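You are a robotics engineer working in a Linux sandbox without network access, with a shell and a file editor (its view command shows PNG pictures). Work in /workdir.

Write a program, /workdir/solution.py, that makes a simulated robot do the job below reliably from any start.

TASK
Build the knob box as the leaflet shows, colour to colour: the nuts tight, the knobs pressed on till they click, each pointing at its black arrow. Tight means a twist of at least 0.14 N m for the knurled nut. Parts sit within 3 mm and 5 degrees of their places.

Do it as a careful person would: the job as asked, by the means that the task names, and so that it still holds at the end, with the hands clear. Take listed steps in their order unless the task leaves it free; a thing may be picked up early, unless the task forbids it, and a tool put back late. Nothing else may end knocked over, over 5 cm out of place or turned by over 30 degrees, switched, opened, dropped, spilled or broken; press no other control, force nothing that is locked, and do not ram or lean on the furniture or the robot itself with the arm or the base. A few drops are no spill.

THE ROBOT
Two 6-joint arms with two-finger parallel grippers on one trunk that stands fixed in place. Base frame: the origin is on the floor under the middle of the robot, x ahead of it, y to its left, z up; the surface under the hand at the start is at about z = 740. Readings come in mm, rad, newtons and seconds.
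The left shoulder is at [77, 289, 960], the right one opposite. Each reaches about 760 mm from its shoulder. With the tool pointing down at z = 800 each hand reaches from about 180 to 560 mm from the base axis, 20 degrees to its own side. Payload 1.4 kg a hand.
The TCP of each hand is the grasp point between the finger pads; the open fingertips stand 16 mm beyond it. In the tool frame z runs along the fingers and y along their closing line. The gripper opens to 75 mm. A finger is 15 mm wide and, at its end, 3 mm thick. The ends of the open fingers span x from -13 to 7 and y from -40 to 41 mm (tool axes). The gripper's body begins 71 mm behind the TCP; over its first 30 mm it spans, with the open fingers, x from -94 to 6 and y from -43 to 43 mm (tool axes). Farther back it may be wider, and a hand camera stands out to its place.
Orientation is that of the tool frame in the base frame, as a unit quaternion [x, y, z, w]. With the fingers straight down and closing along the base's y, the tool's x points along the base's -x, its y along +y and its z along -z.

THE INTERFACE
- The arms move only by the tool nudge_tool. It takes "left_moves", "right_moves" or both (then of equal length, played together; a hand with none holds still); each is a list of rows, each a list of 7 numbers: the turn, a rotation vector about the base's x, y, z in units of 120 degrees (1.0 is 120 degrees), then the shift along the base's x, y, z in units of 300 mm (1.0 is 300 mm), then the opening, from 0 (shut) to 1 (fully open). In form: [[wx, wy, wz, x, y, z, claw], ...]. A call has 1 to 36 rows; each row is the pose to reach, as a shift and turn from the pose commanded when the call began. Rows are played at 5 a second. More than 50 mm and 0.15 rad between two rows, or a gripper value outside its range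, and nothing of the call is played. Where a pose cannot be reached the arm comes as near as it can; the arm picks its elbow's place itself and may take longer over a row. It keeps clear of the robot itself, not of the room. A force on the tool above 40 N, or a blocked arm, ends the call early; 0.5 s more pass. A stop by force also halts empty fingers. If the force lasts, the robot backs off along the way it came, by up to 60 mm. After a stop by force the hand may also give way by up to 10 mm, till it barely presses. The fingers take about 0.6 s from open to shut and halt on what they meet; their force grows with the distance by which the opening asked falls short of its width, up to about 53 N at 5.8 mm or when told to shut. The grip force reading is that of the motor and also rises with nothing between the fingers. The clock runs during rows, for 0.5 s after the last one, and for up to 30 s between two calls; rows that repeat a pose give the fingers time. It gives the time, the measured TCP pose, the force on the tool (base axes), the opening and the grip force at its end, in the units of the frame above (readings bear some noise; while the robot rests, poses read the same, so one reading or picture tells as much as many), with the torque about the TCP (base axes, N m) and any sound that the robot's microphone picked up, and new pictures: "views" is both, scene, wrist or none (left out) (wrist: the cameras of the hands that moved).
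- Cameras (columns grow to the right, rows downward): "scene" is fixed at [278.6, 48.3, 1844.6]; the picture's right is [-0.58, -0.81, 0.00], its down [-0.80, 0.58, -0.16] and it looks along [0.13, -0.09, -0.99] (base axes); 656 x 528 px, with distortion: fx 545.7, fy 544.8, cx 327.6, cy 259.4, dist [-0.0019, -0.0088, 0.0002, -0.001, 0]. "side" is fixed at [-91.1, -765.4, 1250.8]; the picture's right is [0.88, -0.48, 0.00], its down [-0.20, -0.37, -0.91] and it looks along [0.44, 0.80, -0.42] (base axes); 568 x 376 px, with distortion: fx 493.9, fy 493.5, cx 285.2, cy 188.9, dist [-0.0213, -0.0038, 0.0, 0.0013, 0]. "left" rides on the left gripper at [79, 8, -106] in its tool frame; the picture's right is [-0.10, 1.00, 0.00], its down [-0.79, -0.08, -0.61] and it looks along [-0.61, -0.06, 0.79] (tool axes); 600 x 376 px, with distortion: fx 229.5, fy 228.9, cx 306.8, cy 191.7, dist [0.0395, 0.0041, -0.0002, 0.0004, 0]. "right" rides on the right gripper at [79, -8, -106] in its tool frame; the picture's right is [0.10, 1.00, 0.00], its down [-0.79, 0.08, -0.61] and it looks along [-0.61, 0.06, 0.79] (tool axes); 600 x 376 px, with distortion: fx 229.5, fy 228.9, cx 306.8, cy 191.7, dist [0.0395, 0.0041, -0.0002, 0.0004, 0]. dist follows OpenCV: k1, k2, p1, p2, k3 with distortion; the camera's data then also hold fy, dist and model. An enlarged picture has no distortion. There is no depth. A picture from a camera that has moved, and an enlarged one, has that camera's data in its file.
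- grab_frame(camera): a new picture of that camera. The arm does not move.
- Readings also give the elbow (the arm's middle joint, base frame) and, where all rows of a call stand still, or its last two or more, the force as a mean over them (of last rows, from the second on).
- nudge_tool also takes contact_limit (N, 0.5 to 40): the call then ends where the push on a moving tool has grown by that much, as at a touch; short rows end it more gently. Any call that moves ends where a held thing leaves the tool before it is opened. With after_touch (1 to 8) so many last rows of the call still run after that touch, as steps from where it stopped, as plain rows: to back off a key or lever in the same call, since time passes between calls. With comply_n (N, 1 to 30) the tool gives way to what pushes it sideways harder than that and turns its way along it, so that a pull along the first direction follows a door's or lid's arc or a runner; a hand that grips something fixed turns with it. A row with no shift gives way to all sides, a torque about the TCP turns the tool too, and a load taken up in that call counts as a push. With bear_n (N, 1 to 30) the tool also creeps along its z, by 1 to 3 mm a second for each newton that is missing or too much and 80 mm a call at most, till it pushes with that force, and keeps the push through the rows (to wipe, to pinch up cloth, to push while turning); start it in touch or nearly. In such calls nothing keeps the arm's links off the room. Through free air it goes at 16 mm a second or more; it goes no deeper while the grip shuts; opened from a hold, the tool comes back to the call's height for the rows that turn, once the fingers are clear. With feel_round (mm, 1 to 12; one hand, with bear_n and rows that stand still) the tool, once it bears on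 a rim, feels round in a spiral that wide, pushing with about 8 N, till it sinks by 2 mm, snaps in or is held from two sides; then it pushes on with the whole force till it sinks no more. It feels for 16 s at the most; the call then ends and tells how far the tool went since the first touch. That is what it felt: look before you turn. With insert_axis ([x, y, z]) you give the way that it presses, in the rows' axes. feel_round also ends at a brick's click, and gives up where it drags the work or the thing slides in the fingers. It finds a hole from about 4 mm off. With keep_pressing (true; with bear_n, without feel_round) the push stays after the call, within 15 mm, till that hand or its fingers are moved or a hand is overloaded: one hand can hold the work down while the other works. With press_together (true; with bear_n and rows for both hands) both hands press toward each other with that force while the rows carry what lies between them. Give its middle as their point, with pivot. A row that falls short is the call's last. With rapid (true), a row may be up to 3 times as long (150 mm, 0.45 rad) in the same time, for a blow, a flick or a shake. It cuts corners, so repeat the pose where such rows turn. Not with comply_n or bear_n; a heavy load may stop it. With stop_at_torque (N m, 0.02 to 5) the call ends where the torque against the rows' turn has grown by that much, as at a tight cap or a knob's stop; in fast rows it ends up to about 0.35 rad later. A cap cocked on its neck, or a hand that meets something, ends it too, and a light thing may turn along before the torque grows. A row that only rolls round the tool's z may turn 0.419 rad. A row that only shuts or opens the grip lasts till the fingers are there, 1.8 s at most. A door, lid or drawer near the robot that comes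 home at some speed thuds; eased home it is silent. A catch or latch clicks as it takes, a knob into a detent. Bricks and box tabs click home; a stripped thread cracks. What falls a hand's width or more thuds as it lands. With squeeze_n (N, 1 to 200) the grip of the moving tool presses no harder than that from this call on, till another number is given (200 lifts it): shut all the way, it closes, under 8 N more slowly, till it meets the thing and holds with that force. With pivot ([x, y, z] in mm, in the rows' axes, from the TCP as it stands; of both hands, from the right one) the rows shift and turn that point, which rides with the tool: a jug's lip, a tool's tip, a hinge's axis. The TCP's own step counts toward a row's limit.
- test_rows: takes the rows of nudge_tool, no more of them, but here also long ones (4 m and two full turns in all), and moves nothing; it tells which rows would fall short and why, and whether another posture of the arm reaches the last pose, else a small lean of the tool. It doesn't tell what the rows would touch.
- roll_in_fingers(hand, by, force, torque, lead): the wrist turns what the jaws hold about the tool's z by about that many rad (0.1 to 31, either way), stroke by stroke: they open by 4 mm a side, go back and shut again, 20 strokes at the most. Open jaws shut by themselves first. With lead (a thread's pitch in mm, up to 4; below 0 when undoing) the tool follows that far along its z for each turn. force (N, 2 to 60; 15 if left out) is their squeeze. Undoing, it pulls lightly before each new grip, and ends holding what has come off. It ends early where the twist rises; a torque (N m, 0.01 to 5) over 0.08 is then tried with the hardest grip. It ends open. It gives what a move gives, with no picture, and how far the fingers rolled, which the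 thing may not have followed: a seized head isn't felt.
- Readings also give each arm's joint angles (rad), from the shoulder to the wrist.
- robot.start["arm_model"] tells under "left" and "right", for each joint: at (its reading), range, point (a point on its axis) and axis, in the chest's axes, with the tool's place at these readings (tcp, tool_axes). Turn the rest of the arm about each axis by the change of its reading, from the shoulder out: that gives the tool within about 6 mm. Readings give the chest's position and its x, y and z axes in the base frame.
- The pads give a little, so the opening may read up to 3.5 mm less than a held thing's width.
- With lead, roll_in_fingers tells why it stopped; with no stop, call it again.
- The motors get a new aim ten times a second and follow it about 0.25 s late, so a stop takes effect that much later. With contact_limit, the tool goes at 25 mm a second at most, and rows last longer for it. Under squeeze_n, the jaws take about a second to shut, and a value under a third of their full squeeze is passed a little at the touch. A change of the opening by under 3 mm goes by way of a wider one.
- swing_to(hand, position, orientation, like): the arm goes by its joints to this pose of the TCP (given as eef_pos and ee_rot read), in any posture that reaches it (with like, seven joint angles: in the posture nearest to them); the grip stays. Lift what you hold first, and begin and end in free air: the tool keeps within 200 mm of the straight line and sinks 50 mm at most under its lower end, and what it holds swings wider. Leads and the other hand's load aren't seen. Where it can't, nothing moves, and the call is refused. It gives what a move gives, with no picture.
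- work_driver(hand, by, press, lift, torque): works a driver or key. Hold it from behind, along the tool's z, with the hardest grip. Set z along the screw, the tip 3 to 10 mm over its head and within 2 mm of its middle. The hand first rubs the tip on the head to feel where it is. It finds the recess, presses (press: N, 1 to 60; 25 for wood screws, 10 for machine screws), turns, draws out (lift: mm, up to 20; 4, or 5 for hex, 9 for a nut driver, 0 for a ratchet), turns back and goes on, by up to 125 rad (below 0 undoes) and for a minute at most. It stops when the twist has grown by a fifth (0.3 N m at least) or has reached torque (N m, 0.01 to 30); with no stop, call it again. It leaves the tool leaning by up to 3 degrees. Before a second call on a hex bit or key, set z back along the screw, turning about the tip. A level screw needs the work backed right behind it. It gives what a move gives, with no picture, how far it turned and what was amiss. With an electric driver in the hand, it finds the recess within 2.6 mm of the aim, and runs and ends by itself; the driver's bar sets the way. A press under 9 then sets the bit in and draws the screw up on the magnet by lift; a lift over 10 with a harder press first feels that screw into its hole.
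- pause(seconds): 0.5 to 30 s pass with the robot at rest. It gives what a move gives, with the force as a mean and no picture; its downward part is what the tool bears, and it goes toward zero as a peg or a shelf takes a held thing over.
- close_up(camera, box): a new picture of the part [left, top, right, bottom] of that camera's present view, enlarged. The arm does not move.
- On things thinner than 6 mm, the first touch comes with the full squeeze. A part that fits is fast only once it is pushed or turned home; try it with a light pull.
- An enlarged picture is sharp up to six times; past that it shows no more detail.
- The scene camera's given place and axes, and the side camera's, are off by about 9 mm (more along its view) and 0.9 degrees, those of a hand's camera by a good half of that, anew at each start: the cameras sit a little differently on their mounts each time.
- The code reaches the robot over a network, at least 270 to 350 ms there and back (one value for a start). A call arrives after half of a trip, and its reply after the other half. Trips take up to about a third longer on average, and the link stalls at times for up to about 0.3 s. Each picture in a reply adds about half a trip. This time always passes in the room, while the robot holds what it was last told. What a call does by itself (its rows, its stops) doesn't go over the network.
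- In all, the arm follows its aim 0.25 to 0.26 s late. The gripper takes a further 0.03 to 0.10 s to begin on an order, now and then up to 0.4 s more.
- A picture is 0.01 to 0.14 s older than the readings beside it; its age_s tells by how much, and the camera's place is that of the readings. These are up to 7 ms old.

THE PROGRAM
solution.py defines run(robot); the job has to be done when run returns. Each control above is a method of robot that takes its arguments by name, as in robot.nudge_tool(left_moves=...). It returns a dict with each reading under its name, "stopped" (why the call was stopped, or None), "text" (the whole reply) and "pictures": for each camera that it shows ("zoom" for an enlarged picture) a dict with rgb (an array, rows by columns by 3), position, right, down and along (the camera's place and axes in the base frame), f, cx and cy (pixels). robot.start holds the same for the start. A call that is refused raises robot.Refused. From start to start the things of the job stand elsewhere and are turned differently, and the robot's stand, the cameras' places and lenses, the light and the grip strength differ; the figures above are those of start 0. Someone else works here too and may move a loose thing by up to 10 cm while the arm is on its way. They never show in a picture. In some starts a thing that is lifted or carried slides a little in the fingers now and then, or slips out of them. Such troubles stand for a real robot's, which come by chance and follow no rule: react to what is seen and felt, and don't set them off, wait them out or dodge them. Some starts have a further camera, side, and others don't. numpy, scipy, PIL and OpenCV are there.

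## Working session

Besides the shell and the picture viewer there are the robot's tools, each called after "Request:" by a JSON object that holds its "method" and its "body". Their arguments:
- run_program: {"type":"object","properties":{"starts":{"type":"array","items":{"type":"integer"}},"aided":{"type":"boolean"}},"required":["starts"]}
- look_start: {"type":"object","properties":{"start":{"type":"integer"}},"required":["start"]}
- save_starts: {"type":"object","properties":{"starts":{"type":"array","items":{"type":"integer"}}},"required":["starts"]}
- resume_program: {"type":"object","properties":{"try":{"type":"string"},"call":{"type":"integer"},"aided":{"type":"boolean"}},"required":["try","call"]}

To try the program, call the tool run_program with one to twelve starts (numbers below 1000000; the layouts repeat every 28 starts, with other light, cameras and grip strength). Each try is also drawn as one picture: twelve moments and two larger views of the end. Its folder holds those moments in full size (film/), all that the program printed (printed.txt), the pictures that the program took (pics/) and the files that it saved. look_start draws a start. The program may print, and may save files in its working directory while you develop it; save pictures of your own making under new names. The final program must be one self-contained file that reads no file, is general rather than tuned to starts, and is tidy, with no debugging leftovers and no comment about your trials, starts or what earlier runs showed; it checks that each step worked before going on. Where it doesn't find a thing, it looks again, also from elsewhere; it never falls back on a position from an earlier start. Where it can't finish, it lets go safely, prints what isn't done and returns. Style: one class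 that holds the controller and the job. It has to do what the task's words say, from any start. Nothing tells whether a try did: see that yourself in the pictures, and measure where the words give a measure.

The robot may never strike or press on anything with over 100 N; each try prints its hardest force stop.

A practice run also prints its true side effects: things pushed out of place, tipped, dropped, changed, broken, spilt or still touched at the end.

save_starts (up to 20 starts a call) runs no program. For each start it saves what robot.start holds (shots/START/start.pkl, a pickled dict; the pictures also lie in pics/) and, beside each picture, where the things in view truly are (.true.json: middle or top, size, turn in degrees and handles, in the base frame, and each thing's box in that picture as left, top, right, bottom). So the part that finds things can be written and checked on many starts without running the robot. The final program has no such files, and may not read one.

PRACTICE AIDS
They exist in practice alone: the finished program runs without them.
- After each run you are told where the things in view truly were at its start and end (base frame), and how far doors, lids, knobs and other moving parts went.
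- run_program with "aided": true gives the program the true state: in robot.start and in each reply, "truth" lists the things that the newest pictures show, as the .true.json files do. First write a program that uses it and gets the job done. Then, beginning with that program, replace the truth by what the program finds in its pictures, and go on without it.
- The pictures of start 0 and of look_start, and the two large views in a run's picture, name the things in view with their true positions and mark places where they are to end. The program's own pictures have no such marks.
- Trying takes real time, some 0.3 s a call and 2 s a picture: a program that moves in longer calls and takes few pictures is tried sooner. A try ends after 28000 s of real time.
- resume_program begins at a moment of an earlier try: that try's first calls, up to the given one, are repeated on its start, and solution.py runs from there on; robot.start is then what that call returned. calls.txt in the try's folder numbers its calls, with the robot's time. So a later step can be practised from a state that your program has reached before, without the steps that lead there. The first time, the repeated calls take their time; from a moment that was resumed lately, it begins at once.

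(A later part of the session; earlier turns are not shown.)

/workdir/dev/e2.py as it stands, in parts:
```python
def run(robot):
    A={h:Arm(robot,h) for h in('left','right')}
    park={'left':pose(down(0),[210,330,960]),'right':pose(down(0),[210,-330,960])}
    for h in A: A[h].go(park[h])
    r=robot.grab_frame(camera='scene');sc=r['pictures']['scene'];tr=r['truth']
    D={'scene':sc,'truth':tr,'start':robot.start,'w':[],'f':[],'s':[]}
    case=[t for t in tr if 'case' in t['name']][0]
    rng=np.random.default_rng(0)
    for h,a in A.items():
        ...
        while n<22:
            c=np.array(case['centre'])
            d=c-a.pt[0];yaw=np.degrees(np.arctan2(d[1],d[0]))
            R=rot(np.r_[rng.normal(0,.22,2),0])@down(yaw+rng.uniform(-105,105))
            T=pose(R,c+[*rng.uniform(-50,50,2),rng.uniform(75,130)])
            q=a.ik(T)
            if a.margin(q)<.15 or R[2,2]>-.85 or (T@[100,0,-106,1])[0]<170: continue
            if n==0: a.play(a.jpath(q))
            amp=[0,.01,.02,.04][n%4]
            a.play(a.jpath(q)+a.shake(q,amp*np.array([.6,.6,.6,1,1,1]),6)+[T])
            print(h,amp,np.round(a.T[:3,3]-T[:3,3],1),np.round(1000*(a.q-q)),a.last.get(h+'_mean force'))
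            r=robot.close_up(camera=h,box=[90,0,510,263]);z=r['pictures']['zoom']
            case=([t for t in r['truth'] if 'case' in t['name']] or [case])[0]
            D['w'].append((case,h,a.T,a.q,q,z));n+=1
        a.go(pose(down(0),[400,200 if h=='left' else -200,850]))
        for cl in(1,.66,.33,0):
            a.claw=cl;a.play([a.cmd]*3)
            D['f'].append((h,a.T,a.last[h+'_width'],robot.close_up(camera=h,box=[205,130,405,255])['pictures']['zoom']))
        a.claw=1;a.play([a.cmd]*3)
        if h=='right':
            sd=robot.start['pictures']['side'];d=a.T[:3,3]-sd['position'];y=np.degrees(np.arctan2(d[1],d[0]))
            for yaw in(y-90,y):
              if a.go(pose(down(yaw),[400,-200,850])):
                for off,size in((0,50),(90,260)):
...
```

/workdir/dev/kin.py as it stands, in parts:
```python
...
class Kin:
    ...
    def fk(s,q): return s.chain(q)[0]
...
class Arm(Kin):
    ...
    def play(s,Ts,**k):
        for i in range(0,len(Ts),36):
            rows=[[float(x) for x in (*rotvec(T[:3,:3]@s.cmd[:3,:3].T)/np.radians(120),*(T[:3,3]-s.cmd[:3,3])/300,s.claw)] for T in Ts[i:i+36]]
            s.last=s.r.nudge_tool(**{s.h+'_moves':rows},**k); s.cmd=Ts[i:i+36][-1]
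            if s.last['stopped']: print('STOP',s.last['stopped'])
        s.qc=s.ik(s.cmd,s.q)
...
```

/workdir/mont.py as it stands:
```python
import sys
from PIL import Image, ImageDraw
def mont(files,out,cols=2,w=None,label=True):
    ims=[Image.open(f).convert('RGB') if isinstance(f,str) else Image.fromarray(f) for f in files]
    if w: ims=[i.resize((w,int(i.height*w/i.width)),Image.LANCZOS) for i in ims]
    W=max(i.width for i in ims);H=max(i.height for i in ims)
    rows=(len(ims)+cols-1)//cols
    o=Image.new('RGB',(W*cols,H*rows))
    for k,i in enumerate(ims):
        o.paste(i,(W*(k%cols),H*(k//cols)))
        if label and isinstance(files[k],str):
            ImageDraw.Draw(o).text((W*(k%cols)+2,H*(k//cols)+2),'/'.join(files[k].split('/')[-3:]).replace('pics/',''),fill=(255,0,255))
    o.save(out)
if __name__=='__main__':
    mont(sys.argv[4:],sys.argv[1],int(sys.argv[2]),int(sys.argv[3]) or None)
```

Request:
{"method": "run_program", "body": {"starts": [3,13,31], "aided": true}}

```text
start 3: the program crashed; ended at 27 s after 11 calls; force stops 0; side effects: none; picture: runs/005_start3/film.png
truly, at the start (base frame, mm): knob box case middle [342.0, -25.0, 752.0], turned -90.0 degrees; red potentiometer middle [642.0, 73.0, 769.0], turned -60.0 degrees; yellow potentiometer middle [593.0, 223.0, 769.0], turned -163.0 degrees; green potentiometer middle [391.0, 209.0, 765.0], turned 110.0 degrees; blue potentiometer middle [602.0, 280.0, 769.0], turned 44.0 degrees; front panel middle [543.0, -35.0, 758.0], turned -90.0 degrees; knurled nut middle [450.0, 208.0, 753.0], turned 33.0 degrees; red knob middle [524.0, -288.0, 758.0], turned -121.0 degrees; knurled nut middle [526.0, 294.0, 753.0], turned 37.0 degrees; yellow knob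 middle [313.0, -181.0, 749.0], turned -134.0 degrees; knurled nut middle [466.0, -325.0, 753.0], turned 87.0 degrees; green knob middle [394.0, -214.0, 753.0], turned 95.0 degrees; knurled nut middle [519.0, -352.0, 753.0], turned 59.0 degrees; blue knob middle [503.0, -197.0, 758.0], turned -110.0 degrees; knob project board middle [555.0, -35.0, 748.0], turned -90.0 degrees
truly, at the end (base frame, mm): knob box case middle [342.0, -25.0, 752.0], turned -90.0 degrees; red potentiometer middle [642.0, 73.0, 769.0], turned -60.0 degrees; yellow potentiometer middle [593.0, 223.0, 769.0], turned -163.0 degrees; green potentiometer middle [391.0, 209.0, 765.0], turned 110.0 degrees; blue potentiometer middle [602.0, 280.0, 769.0], turned 44.0 degrees; front panel middle [543.0, -35.0, 758.0], turned -90.0 degrees; knurled nut middle [450.0, 208.0, 753.0], turned 33.0 degrees; red knob middle [524.0, -288.0, 758.0], turned -121.0 degrees; knurled nut middle [526.0, 294.0, 753.0], turned 37.0 degrees; yellow knob middle [313.0, -181.0, 749.0], turned -134.0 degrees; knurled nut middle [466.0, -325.0, 753.0], turned 87.0 degrees; green knob middle [394.0, -214.0, 753.0], turned 95.0 degrees; knurled nut middle [519.0, -352.0, 753.0], turned 59.0 degrees; blue knob middle [503.0, -197.0, 758.0], turned -110.0 degrees; knob project board middle [555.0, -35.0, 748.0], turned -90.0 degrees; blue wiping cloth middle [525.0, -538.0, 754.0], its own corners [[651.0, -649.0, 741.0], [653.0, -458.0, 741.0], [401.0, -447.0, 741.0], [395.0, -606.0, 741.0]], 45% lying open
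left 0 [-1.3  3.4  1.1] [ -7. -12.  11.   2. -12.   5.] [-1.05, 1.72, 0.08]
left 0.01 [-1.5  0.7 -3.7] [ 3. 10. -3.  6.  6. -3.] None
left 0.02 [-0.1 -0.6  0.9] [ 1. -6.  5. -6.  1.  2.] None
Traceback (most recent call last):
  File "solution.py", line 99, in run
    a.play(a.jpath(q)+a.shake(q,amp*np.array([.6,.6,.6,1,1,1]),6)+[T])
    ~~~~~~^^^^^^^^^^^^^^^^^^^^^^^^^^^^^^^^^^^^^^^^^^^^^^^^^^^^^^^^^^^^
  File "solution.py", line 58, in play
    s.last=s.r.nudge_tool(**{s.h+'_moves':rows},**k); s.cmd=Ts[i:i+36][-1]
           ~~~~~~~~~~~~~~^^^^^^^^^^^^^^^^^^^^^^^^^^^
Refused: row 6 steps farther than a row can; nothing moved

start 13: the program crashed; ended at 26 s after 11 calls; force stops 0; side effects: none; picture: runs/005_start13/film.png
truly, at the start (base frame, mm): knob box case middle [379.0, 52.0, 752.0], turned 96.0 degrees; red potentiometer middle [503.0, -16.0, 769.0], turned -89.0 degrees; yellow potentiometer middle [686.0, 71.0, 769.0], turned 68.0 degrees; green potentiometer middle [626.0, 234.0, 769.0], turned 45.0 degrees; blue potentiometer middle [529.0, 345.0, 769.0], turned -40.0 degrees; front panel middle [593.0, 15.0, 758.0], turned -90.0 degrees; knurled nut middle [451.0, 267.0, 750.0], turned -158.0 degrees; red knob middle [584.0, -237.0, 758.0], turned -99.0 degrees; knurled nut middle [565.0, 295.0, 753.0], turned -90.0 degrees; yellow knob middle [502.0, -152.0, 758.0], turned 175.0 degrees; knurled nut middle [419.0, -292.0, 744.0], turned 178.0 degrees; green knob middle [486.0, -247.0, 758.0], turned -110.0 degrees; knurled nut middle [625.0, -311.0, 753.0], turned -32.0 degrees; blue knob middle [553.0, -147.0, 758.0], turned -110.0 degrees; blue wiping cloth middle [575.0, -488.0, 754.0], its own corners [[701.0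, -599.0, 741.0], [703.0, -408.0, 741.0], [451.0, -397.0, 741.0], [445.0, -555.0, 741.0]], 45% lying open; knob project board middle [605.0, 15.0, 748.0], turned -90.0 degrees
truly, at the end (base frame, mm): knob box case middle [379.0, 52.0, 752.0], turned 96.0 degrees; red potentiometer middle [503.0, -16.0, 769.0], turned -89.0 degrees; yellow potentiometer middle [686.0, 71.0, 769.0], turned 68.0 degrees; green potentiometer middle [626.0, 234.0, 769.0], turned 45.0 degrees; blue potentiometer middle [529.0, 345.0, 769.0], turned -40.0 degrees; front panel middle [593.0, 15.0, 758.0], turned -90.0 degrees; knurled nut middle [451.0, 267.0, 750.0], turned -158.0 degrees; red knob middle [584.0, -237.0, 758.0], turned -99.0 degrees; knurled nut middle [565.0, 295.0, 753.0], turned -90.0 degrees; yellow knob middle [502.0, -152.0, 758.0], turned 175.0 degrees; knurled nut middle [419.0, -292.0, 744.0], turned 178.0 degrees; green knob middle [486.0, -247.0, 758.0], turned -110.0 degrees; knurled nut middle [625.0, -311.0, 753.0], turned -32.0 degrees; blue knob middle [553.0, -147.0, 758.0], turned -110.0 degrees; knob project board middle [605.0, 15.0, 748.0], turned -90.0 degrees; blue wiping cloth middle [575.0, -488.0, 754.0], its own corners [[701.0, -599.0, 741.0], [703.0, -408.0, 741.0], [451.0, -397.0, 741.0], [445.0, -555.0, 741.0]], 45% lying open
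left 0 [-2.5  1.8  1.5] [-2. -6. -0. 13. -8.  8.] [-1.0, 1.58, -0.23]
left 0.01 [-0.4 -0.4  1.9] [ 2. -5. -2.  5.  1. -2.] None
left 0.02 [-0.   0.3  1.8] [-1. -7.  2. -0. -1.  3.] None
Traceback (most recent call last):
  File "solution.py", line 99, in run
    a.play(a.jpath(q)+a.shake(q,amp*np.array([.6,.6,.6,1,1,1]),6)+[T])
    ~~~~~~^^^^^^^^^^^^^^^^^^^^^^^^^^^^^^^^^^^^^^^^^^^^^^^^^^^^^^^^^^^^
  File "solution.py", line 58, in play
    s.last=s.r.nudge_tool(**{s.h+'_moves':rows},**k); s.cmd=Ts[i:i+36][-1]
           ~~~~~~~~~~~~~~^^^^^^^^^^^^^^^^^^^^^^^^^^^
Refused: row 28 steps farther than a row can; nothing moved

start 31: the program crashed; ended at 26 s after 11 calls; force stops 0; side effects: none; picture: runs/005_start31/film.png
truly, at the start (base frame, mm): knob box case middle [342.0, -25.0, 752.0], turned -90.0 degrees; red potentiometer middle [642.0, 73.0, 769.0], turned -60.0 degrees; yellow potentiometer middle [593.0, 223.0, 769.0], turned -163.0 degrees; green potentiometer middle [391.0, 209.0, 765.0], turned 110.0 degrees; blue potentiometer middle [602.0, 280.0, 769.0], turned 44.0 degrees; front panel middle [543.0, -35.0, 758.0], turned -90.0 degrees; knurled nut middle [450.0, 208.0, 753.0], turned 33.0 degrees; red knob middle [524.0, -288.0, 758.0], turned -121.0 degrees; knurled nut middle [526.0, 294.0, 753.0], turned 37.0 degrees; yellow knob middle [313.0, -181.0, 749.0], turned -134.0 degrees; knurled nut middle [466.0, -325.0, 753.0], turned 87.0 degrees; green knob middle [394.0, -214.0, 753.0], turned 95.0 degrees; knurled nut middle [519.0, -352.0, 753.0], turned 59.0 degrees; blue knob middle [503.0, -197.0, 758.0], turned -110.0 degrees; knob project board middle [555.0, -35.0, 748.0], turned -90.0 degrees
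truly, at the end (base frame, mm): knob box case middle [342.0, -25.0, 752.0], turned -90.0 degrees; red potentiometer middle [642.0, 73.0, 769.0], turned -60.0 degrees; yellow potentiometer middle [593.0, 223.0, 769.0], turned -163.0 degrees; green potentiometer middle [391.0, 209.0, 765.0], turned 110.0 degrees; blue potentiometer middle [602.0, 280.0, 769.0], turned 44.0 degrees; front panel middle [543.0, -35.0, 758.0], turned -90.0 degrees; knurled nut middle [450.0, 208.0, 753.0], turned 33.0 degrees; red knob middle [524.0, -288.0, 758.0], turned -121.0 degrees; knurled nut middle [526.0, 294.0, 753.0], turned 37.0 degrees; yellow knob middle [313.0, -181.0, 749.0], turned -134.0 degrees; knurled nut middle [466.0, -325.0, 753.0], turned 87.0 degrees; green knob middle [394.0, -214.0, 753.0], turned 95.0 degrees; knurled nut middle [519.0, -352.0, 753.0], turned 59.0 degrees; blue knob middle [503.0, -197.0, 758.0], turned -110.0 degrees; knob project board middle [555.0, -35.0, 748.0], turned -90.0 degrees; blue wiping cloth middle [525.0, -538.0, 754.0], its own corners [[651.0, -649.0, 741.0], [653.0, -458.0, 741.0], [401.0, -447.0, 741.0], [395.0, -606.0, 741.0]], 45% lying open
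left 0 [-3.8  4.3  1.9] [ -3. -21.  20.   2. -12.   8.] [-0.94, 1.86, -0.1]
left 0.01 [-2.   1.2 -4. ] [ 2. 10.  0.  5.  4. -2.] None
left 0.02 [-0.3  1.3  0.3] [-1. -7. 11. -6.  0.  3.] None
Traceback (most recent call last):
  File "solution.py", line 99, in run
    a.play(a.jpath(q)+a.shake(q,amp*np.array([.6,.6,.6,1,1,1]),6)+[T])
    ~~~~~~^^^^^^^^^^^^^^^^^^^^^^^^^^^^^^^^^^^^^^^^^^^^^^^^^^^^^^^^^^^^
  File "solution.py", line 58, in play
    s.last=s.r.nudge_tool(**{s.h+'_moves':rows},**k); s.cmd=Ts[i:i+36][-1]
           ~~~~~~~~~~~~~~^^^^^^^^^^^^^^^^^^^^^^^^^^^
Refused: row 6 steps farther than a row can; nothing moved
```

```bash
cd /workdir; python3 - <<'E'
s=open('dev/e2.py').read()
s=s.replace("amp=[0,.01,.02,.04][n%4]","amp=[0,.015,.025,.03][n%4]").replace("np.array([.6,.6,.6,1,1,1]),6)","np.array([.6,.8,-.8,1,1,1]),8)")
s=s.replace("            print(h,amp","            log(h,amp").replace("def run(robot):","def log(*a): print(*a,file=open('log.txt','a'))\ndef run(robot):")
s=s.replace("        for cl in(1,.66","""        q0=a.qc.copy()
        for u in(30,20,10,0,-10,-20,-30,-20,-10,0,10,20,30,30,0):
            qq=q0+u/1000*np.array([1,1,-1,1,1,1]);a.play([a.fk(qq)]*2)
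            log('ramp',h,u,np.round(1000*(a.q-q0),1),np.round(1000*(np.array(a.last[h+'_joint angles'])[J]-q0),1))
        for cl in(1,.66""")
open('dev/e2.py','w').write(s)
E
cat dev/kin.py dev/e2.py > solution.py
```

```text
(no output)
```

Request:
{"method": "run_program", "body": {"starts": [3,13], "aided": true}}

```text
start 3: the program ran to its end; ended at 354 s after 151 calls; force stops 0; side effects: none; picture: runs/006_start3/film.png
truly, at the start (base frame, mm): knob box case middle [342.0, -25.0, 752.0], turned -90.0 degrees; red potentiometer middle [642.0, 73.0, 769.0], turned -60.0 degrees; yellow potentiometer middle [593.0, 223.0, 769.0], turned -163.0 degrees; green potentiometer middle [391.0, 209.0, 765.0], turned 110.0 degrees; blue potentiometer middle [602.0, 280.0, 769.0], turned 44.0 degrees; front panel middle [543.0, -35.0, 758.0], turned -90.0 degrees; knurled nut middle [450.0, 208.0, 753.0], turned 33.0 degrees; red knob middle [524.0, -288.0, 758.0], turned -121.0 degrees; knurled nut middle [526.0, 294.0, 753.0], turned 37.0 degrees; yellow knob middle [313.0, -181.0, 749.0], turned -134.0 degrees; knurled nut middle [466.0, -325.0, 753.0], turned 87.0 degrees; green knob middle [394.0, -214.0, 753.0], turned 95.0 degrees; knurled nut middle [519.0, -352.0, 753.0], turned 59.0 degrees; blue knob middle [503.0, -197.0, 758.0], turned -110.0 degrees; knob project board middle [555.0, -35.0, 748.0], turned -90.0 degrees
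truly, at the end (base frame, mm): knob box case middle [342.0, -25.0, 752.0], turned -90.0 degrees; red potentiometer middle [642.0, 73.0, 769.0], turned -60.0 degrees; yellow potentiometer middle [593.0, 223.0, 769.0], turned -163.0 degrees; green potentiometer middle [391.0, 209.0, 765.0], turned 110.0 degrees; blue potentiometer middle [602.0, 280.0, 769.0], turned 44.0 degrees; front panel middle [543.0, -35.0, 758.0], turned -90.0 degrees; knurled nut middle [450.0, 208.0, 753.0], turned 33.0 degrees; red knob middle [524.0, -288.0, 758.0], turned -121.0 degrees; knurled nut middle [526.0, 294.0, 753.0], turned 37.0 degrees; yellow knob middle [313.0, -181.0, 749.0], turned -134.0 degrees; knurled nut middle [466.0, -325.0, 753.0], turned 87.0 degrees; green knob middle [394.0, -214.0, 753.0], turned 95.0 degrees; knurled nut middle [519.0, -352.0, 753.0], turned 59.0 degrees; blue knob middle [503.0, -197.0, 758.0], turned -110.0 degrees; blue wiping cloth middle [525.0, -538.0, 754.0], its own corners [[651.0, -649.0, 741.0], [653.0, -458.0, 741.0], [401.0, -447.0, 741.0], [395.0, -606.0, 741.0]], 45% lying open

start 13: the program ran to its end; ended at 340 s after 151 calls; force stops 0; side effects: none; picture: runs/006_start13/film.png
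truly, at the start (base frame, mm): knob box case middle [379.0, 52.0, 752.0], turned 96.0 degrees; red potentiometer middle [503.0, -16.0, 769.0], turned -89.0 degrees; yellow potentiometer middle [686.0, 71.0, 769.0], turned 68.0 degrees; green potentiometer middle [626.0, 234.0, 769.0], turned 45.0 degrees; blue potentiometer middle [529.0, 345.0, 769.0], turned -40.0 degrees; front panel middle [593.0, 15.0, 758.0], turned -90.0 degrees; knurled nut middle [451.0, 267.0, 750.0], turned -158.0 degrees; red knob middle [584.0, -237.0, 758.0], turned -99.0 degrees; knurled nut middle [565.0, 295.0, 753.0], turned -90.0 degrees; yellow knob middle [502.0, -152.0, 758.0], turned 175.0 degrees; knurled nut middle [419.0, -292.0, 744.0], turned 178.0 degrees; green knob middle [486.0, -247.0, 758.0], turned -110.0 degrees; knurled nut middle [625.0, -311.0, 753.0], turned -32.0 degrees; blue knob middle [553.0, -147.0, 758.0], turned -110.0 degrees; blue wiping cloth middle [575.0, -488.0, 754.0], its own corners [[701.0, -599.0, 741.0], [703.0, -408.0, 741.0], [451.0, -397.0, 741.0], [445.0, -555.0, 741.0]], 45% lying open; knob project board middle [605.0, 15.0, 748.0], turned -90.0 degrees
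truly, at the end (base frame, mm): knob box case middle [379.0, 52.0, 752.0], turned 96.0 degrees; red potentiometer middle [503.0, -16.0, 769.0], turned -89.0 degrees; yellow potentiometer middle [686.0, 71.0, 769.0], turned 68.0 degrees; green potentiometer middle [626.0, 234.0, 769.0], turned 45.0 degrees; blue potentiometer middle [529.0, 345.0, 769.0], turned -40.0 degrees; front panel middle [593.0, 15.0, 758.0], turned -90.0 degrees; knurled nut middle [451.0, 267.0, 750.0], turned -158.0 degrees; red knob middle [584.0, -237.0, 758.0], turned -99.0 degrees; knurled nut middle [565.0, 295.0, 753.0], turned -90.0 degrees; yellow knob middle [502.0, -152.0, 758.0], turned 175.0 degrees; knurled nut middle [419.0, -292.0, 744.0], turned 178.0 degrees; green knob middle [486.0, -247.0, 758.0], turned -110.0 degrees; knurled nut middle [625.0, -311.0, 753.0], turned -32.0 degrees; blue knob middle [553.0, -147.0, 758.0], turned -110.0 degrees; blue wiping cloth middle [575.0, -488.0, 754.0], its own corners [[701.0, -599.0, 741.0], [703.0, -408.0, 741.0], [451.0, -397.0, 741.0], [445.0, -555.0, 741.0]], 45% lying open
```

```bash
cd /workdir; head -37 runs/006_start3/log.txt; grep 'ramp right' runs/006_start13/log.txt | cut -d']' -f1; cat > tmp/v.py <<'E'
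import pickle,sys;sys.path.insert(0,'.')
from mont import mont
D=pickle.load(open(f'runs/006_start3/data.pkl','rb'))
mont([D['f'][i][3]['rgb'] for i in(0,2,3,4,6)]+[z['rgb'] for T,z in D['s']],'tmp/a.png',3)
E
python3 tmp/v.py
```

```text
left 0 [-0.4  2.8  1.4] [ -8. -11.   8.   1. -11.   3.] [-0.69, 1.61, 0.01]
left 0.015 [-0.5  0.6 -3.3] [ 1. 10. -2.  1.  3. -2.] None
left 0.025 [ 0.3  0.1 -0.9] [-1. -1.  5. -6.  1.  0.] None
left 0.03 [-0.6  0.2 -3.5] [ 2.  9. -2.  0.  2. -1.] None
left 0 [-1.3 -3.1 -2.5] [  6.  14. -10.   2.  -5.  -1.] [1.16, -1.03, -0.51]
left 0.015 [0.6 0.3 0.4] [-0. -3.  3. -3.  3.  1.] None
left 0.025 [-0.9  0.4 -3.2] [ 2.  5.  5. -6.  3.  2.] None
left 0.03 [-2.   1.2 -2.9] [2. 5. 4. 3. 4. 3.] None
left 0 [ 0.5  1.7 -6.7] [ -7.  24. -18.  15. -11.   5.] [2.63, -2.48, 0.07]
left 0.015 [-1.3  0.7 -2.8] [ 4.  8. -1.  3.  8.  6.] None
left 0.025 [-0.9  1.5 -2.4] [-1.  6.  1.  2. -0. -3.] None
left 0.03 [-0.4 -0.5 -1.8] [ 1.  6. -3. -0. -0.  4.] None
left 0 [ 0.7 -0.3 -2.9] [  3.  17. -13.  10.   8.  -9.] [1.35, -1.81, -0.03]
left 0.015 [-0.1 -0.7  2.6] [ 1. -3. -5.  4.  2.  6.] None
left 0.025 [-0.1  0.7 -3.2] [-0. 11. -5.  4.  1. -1.] None
left 0.03 [-0.8  1.  -1.7] [-0.  3. -0.  5.  2.  1.] None
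left 0 [ 0.5 -1.2  3.8] [ -4. -13.  -0.  -1. -12.   7.] [-0.13, 0.45, 0.4]
left 0.015 [ 0.1 -0.8  2.4] [ 2. -7.  2. -3.  2.  1.] None
left 0.025 [-0.4  0.7 -3.5] [-1.  8. -1.  1. -3. -3.] None
left 0.03 [-0.4  1.5 -1.4] [-0.  1.  7. -2.  2. -1.] None
left 0 [-1.5  0.4 -3.2] [ 6. 10. -4.  6.  8. -2.] [1.02, -2.01, -0.36]
left 0.015 [-0.5  0.5  2.7] [ 1. -7.  3.  2.  3.  4.] None
ramp left 30 [ 20.5  16.2 -21.8  26.6  23.2  16.7] [ 21.2  16.4 -24.   28.1  24.2  17.2]
ramp left 20 [ 17.9  16.3 -22.9  25.1  21.8  16.1] [ 17.2  16.4 -24.   27.1  22.2  16.2]
ramp left 10 [ 11.8  15.3 -21.3  20.4  14.7  11.9] [ 12.2  16.4 -24.   21.1  14.2  12.2]
ramp left 0 [  0.6  15.1 -19.4  14.6   7.6   2.6] [  2.2  16.4 -22.   16.1   9.2   2.2]
ramp left -10 [-10.7   7.4   2.9  -6.9  -2.9  -4.7] [-10.8   5.4   4.   -6.9  -1.8  -4.8]
ramp left -20 [-17.6  -2.    9.8 -12.   -9.3 -19.6] [-17.8  -1.6  10.  -11.9 -10.8 -18.8]
ramp left -30 [-22.7  -7.9  14.7 -17.2 -18.1 -22.6] [-24.8  -8.6  15.  -16.9 -20.8 -22.8]
ramp left -20 [-19.5  -8.4  16.3 -18.4 -18.1 -21.4] [-20.8  -8.6  15.  -16.9 -18.8 -20.8]
ramp left -10 [-11.9  -6.3  13.8 -14.6 -12.7 -17.9] [-11.8  -8.6  15.  -14.9 -11.8 -15.8]
ramp left 0 [ -2.8  -6.1   6.5  -3.7  -5.3 -10.8] [ -3.8  -6.6   6.   -2.9  -6.8 -10.8]
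ramp left 10 [ 2.7 -2.1  0.4 -0.3  0.5  2.7] [ 2.2 -3.6  1.   0.1  0.2  2.2]
ramp left 20 [ 17.5  11.2 -13.   15.7  12.7  13.6] [ 17.2  10.4 -13.   16.1  12.2  14.2]
ramp left 30 [ 26.   17.1 -16.4  21.   25.   20.3] [ 26.2  16.4 -17.   21.1  24.2  21.2]
ramp left 30 [ 26.2  17.6 -17.2  21.3  25.   20.5] [ 26.2  16.4 -17.   21.1  24.2  21.2]
ramp left 0 [ 1.6 15.8 -6.8  7.7  8.1 -0.3] [ 2.2 16.4 -8.   9.1  7.2  0.2]
ramp right 30 [22.  13.7 -8.7 19.6 28.4 18.3
ramp right 20 [ 19.2  15.  -14.7  19.3  25.7  17.5
ramp right 10 [ 13.6  13.9 -12.2   9.9  19.6  13.7
ramp right 0 [ 2.3 13.1  0.5  1.1  8.5  6.3
ramp right -10 [-4.3  6.5  3.5 -5.1  2.9  1.7
ramp right -20 [-16.6  -9.4  17.4 -17.2 -12.2 -14.6
ramp right -30 [-28.9 -12.   18.3 -18.1 -24.  -22.8
ramp right -20 [-22.8 -11.3  18.3 -16.  -20.5 -20.7
ramp right -10 [-14.4 -12.4  19.6 -12.9 -15.1 -14.4
ramp right 0 [ -3.  -11.6  14.   -9.7  -4.3  -7. 
ramp right 10 [ 5.9 -5.5  5.9 -3.8  3.   1.9
ramp right 20 [16.1  2.4 -3.4  9.1 14.4 16.1
ramp right 30 [ 29.1  15.3 -16.9  22.   27.4  25.3
ramp right 30 [ 29.3  15.4 -17.   22.   27.4  25.6
ramp right 0 [11.3 15.6 -6.4  4.7 12.8  9.4
```

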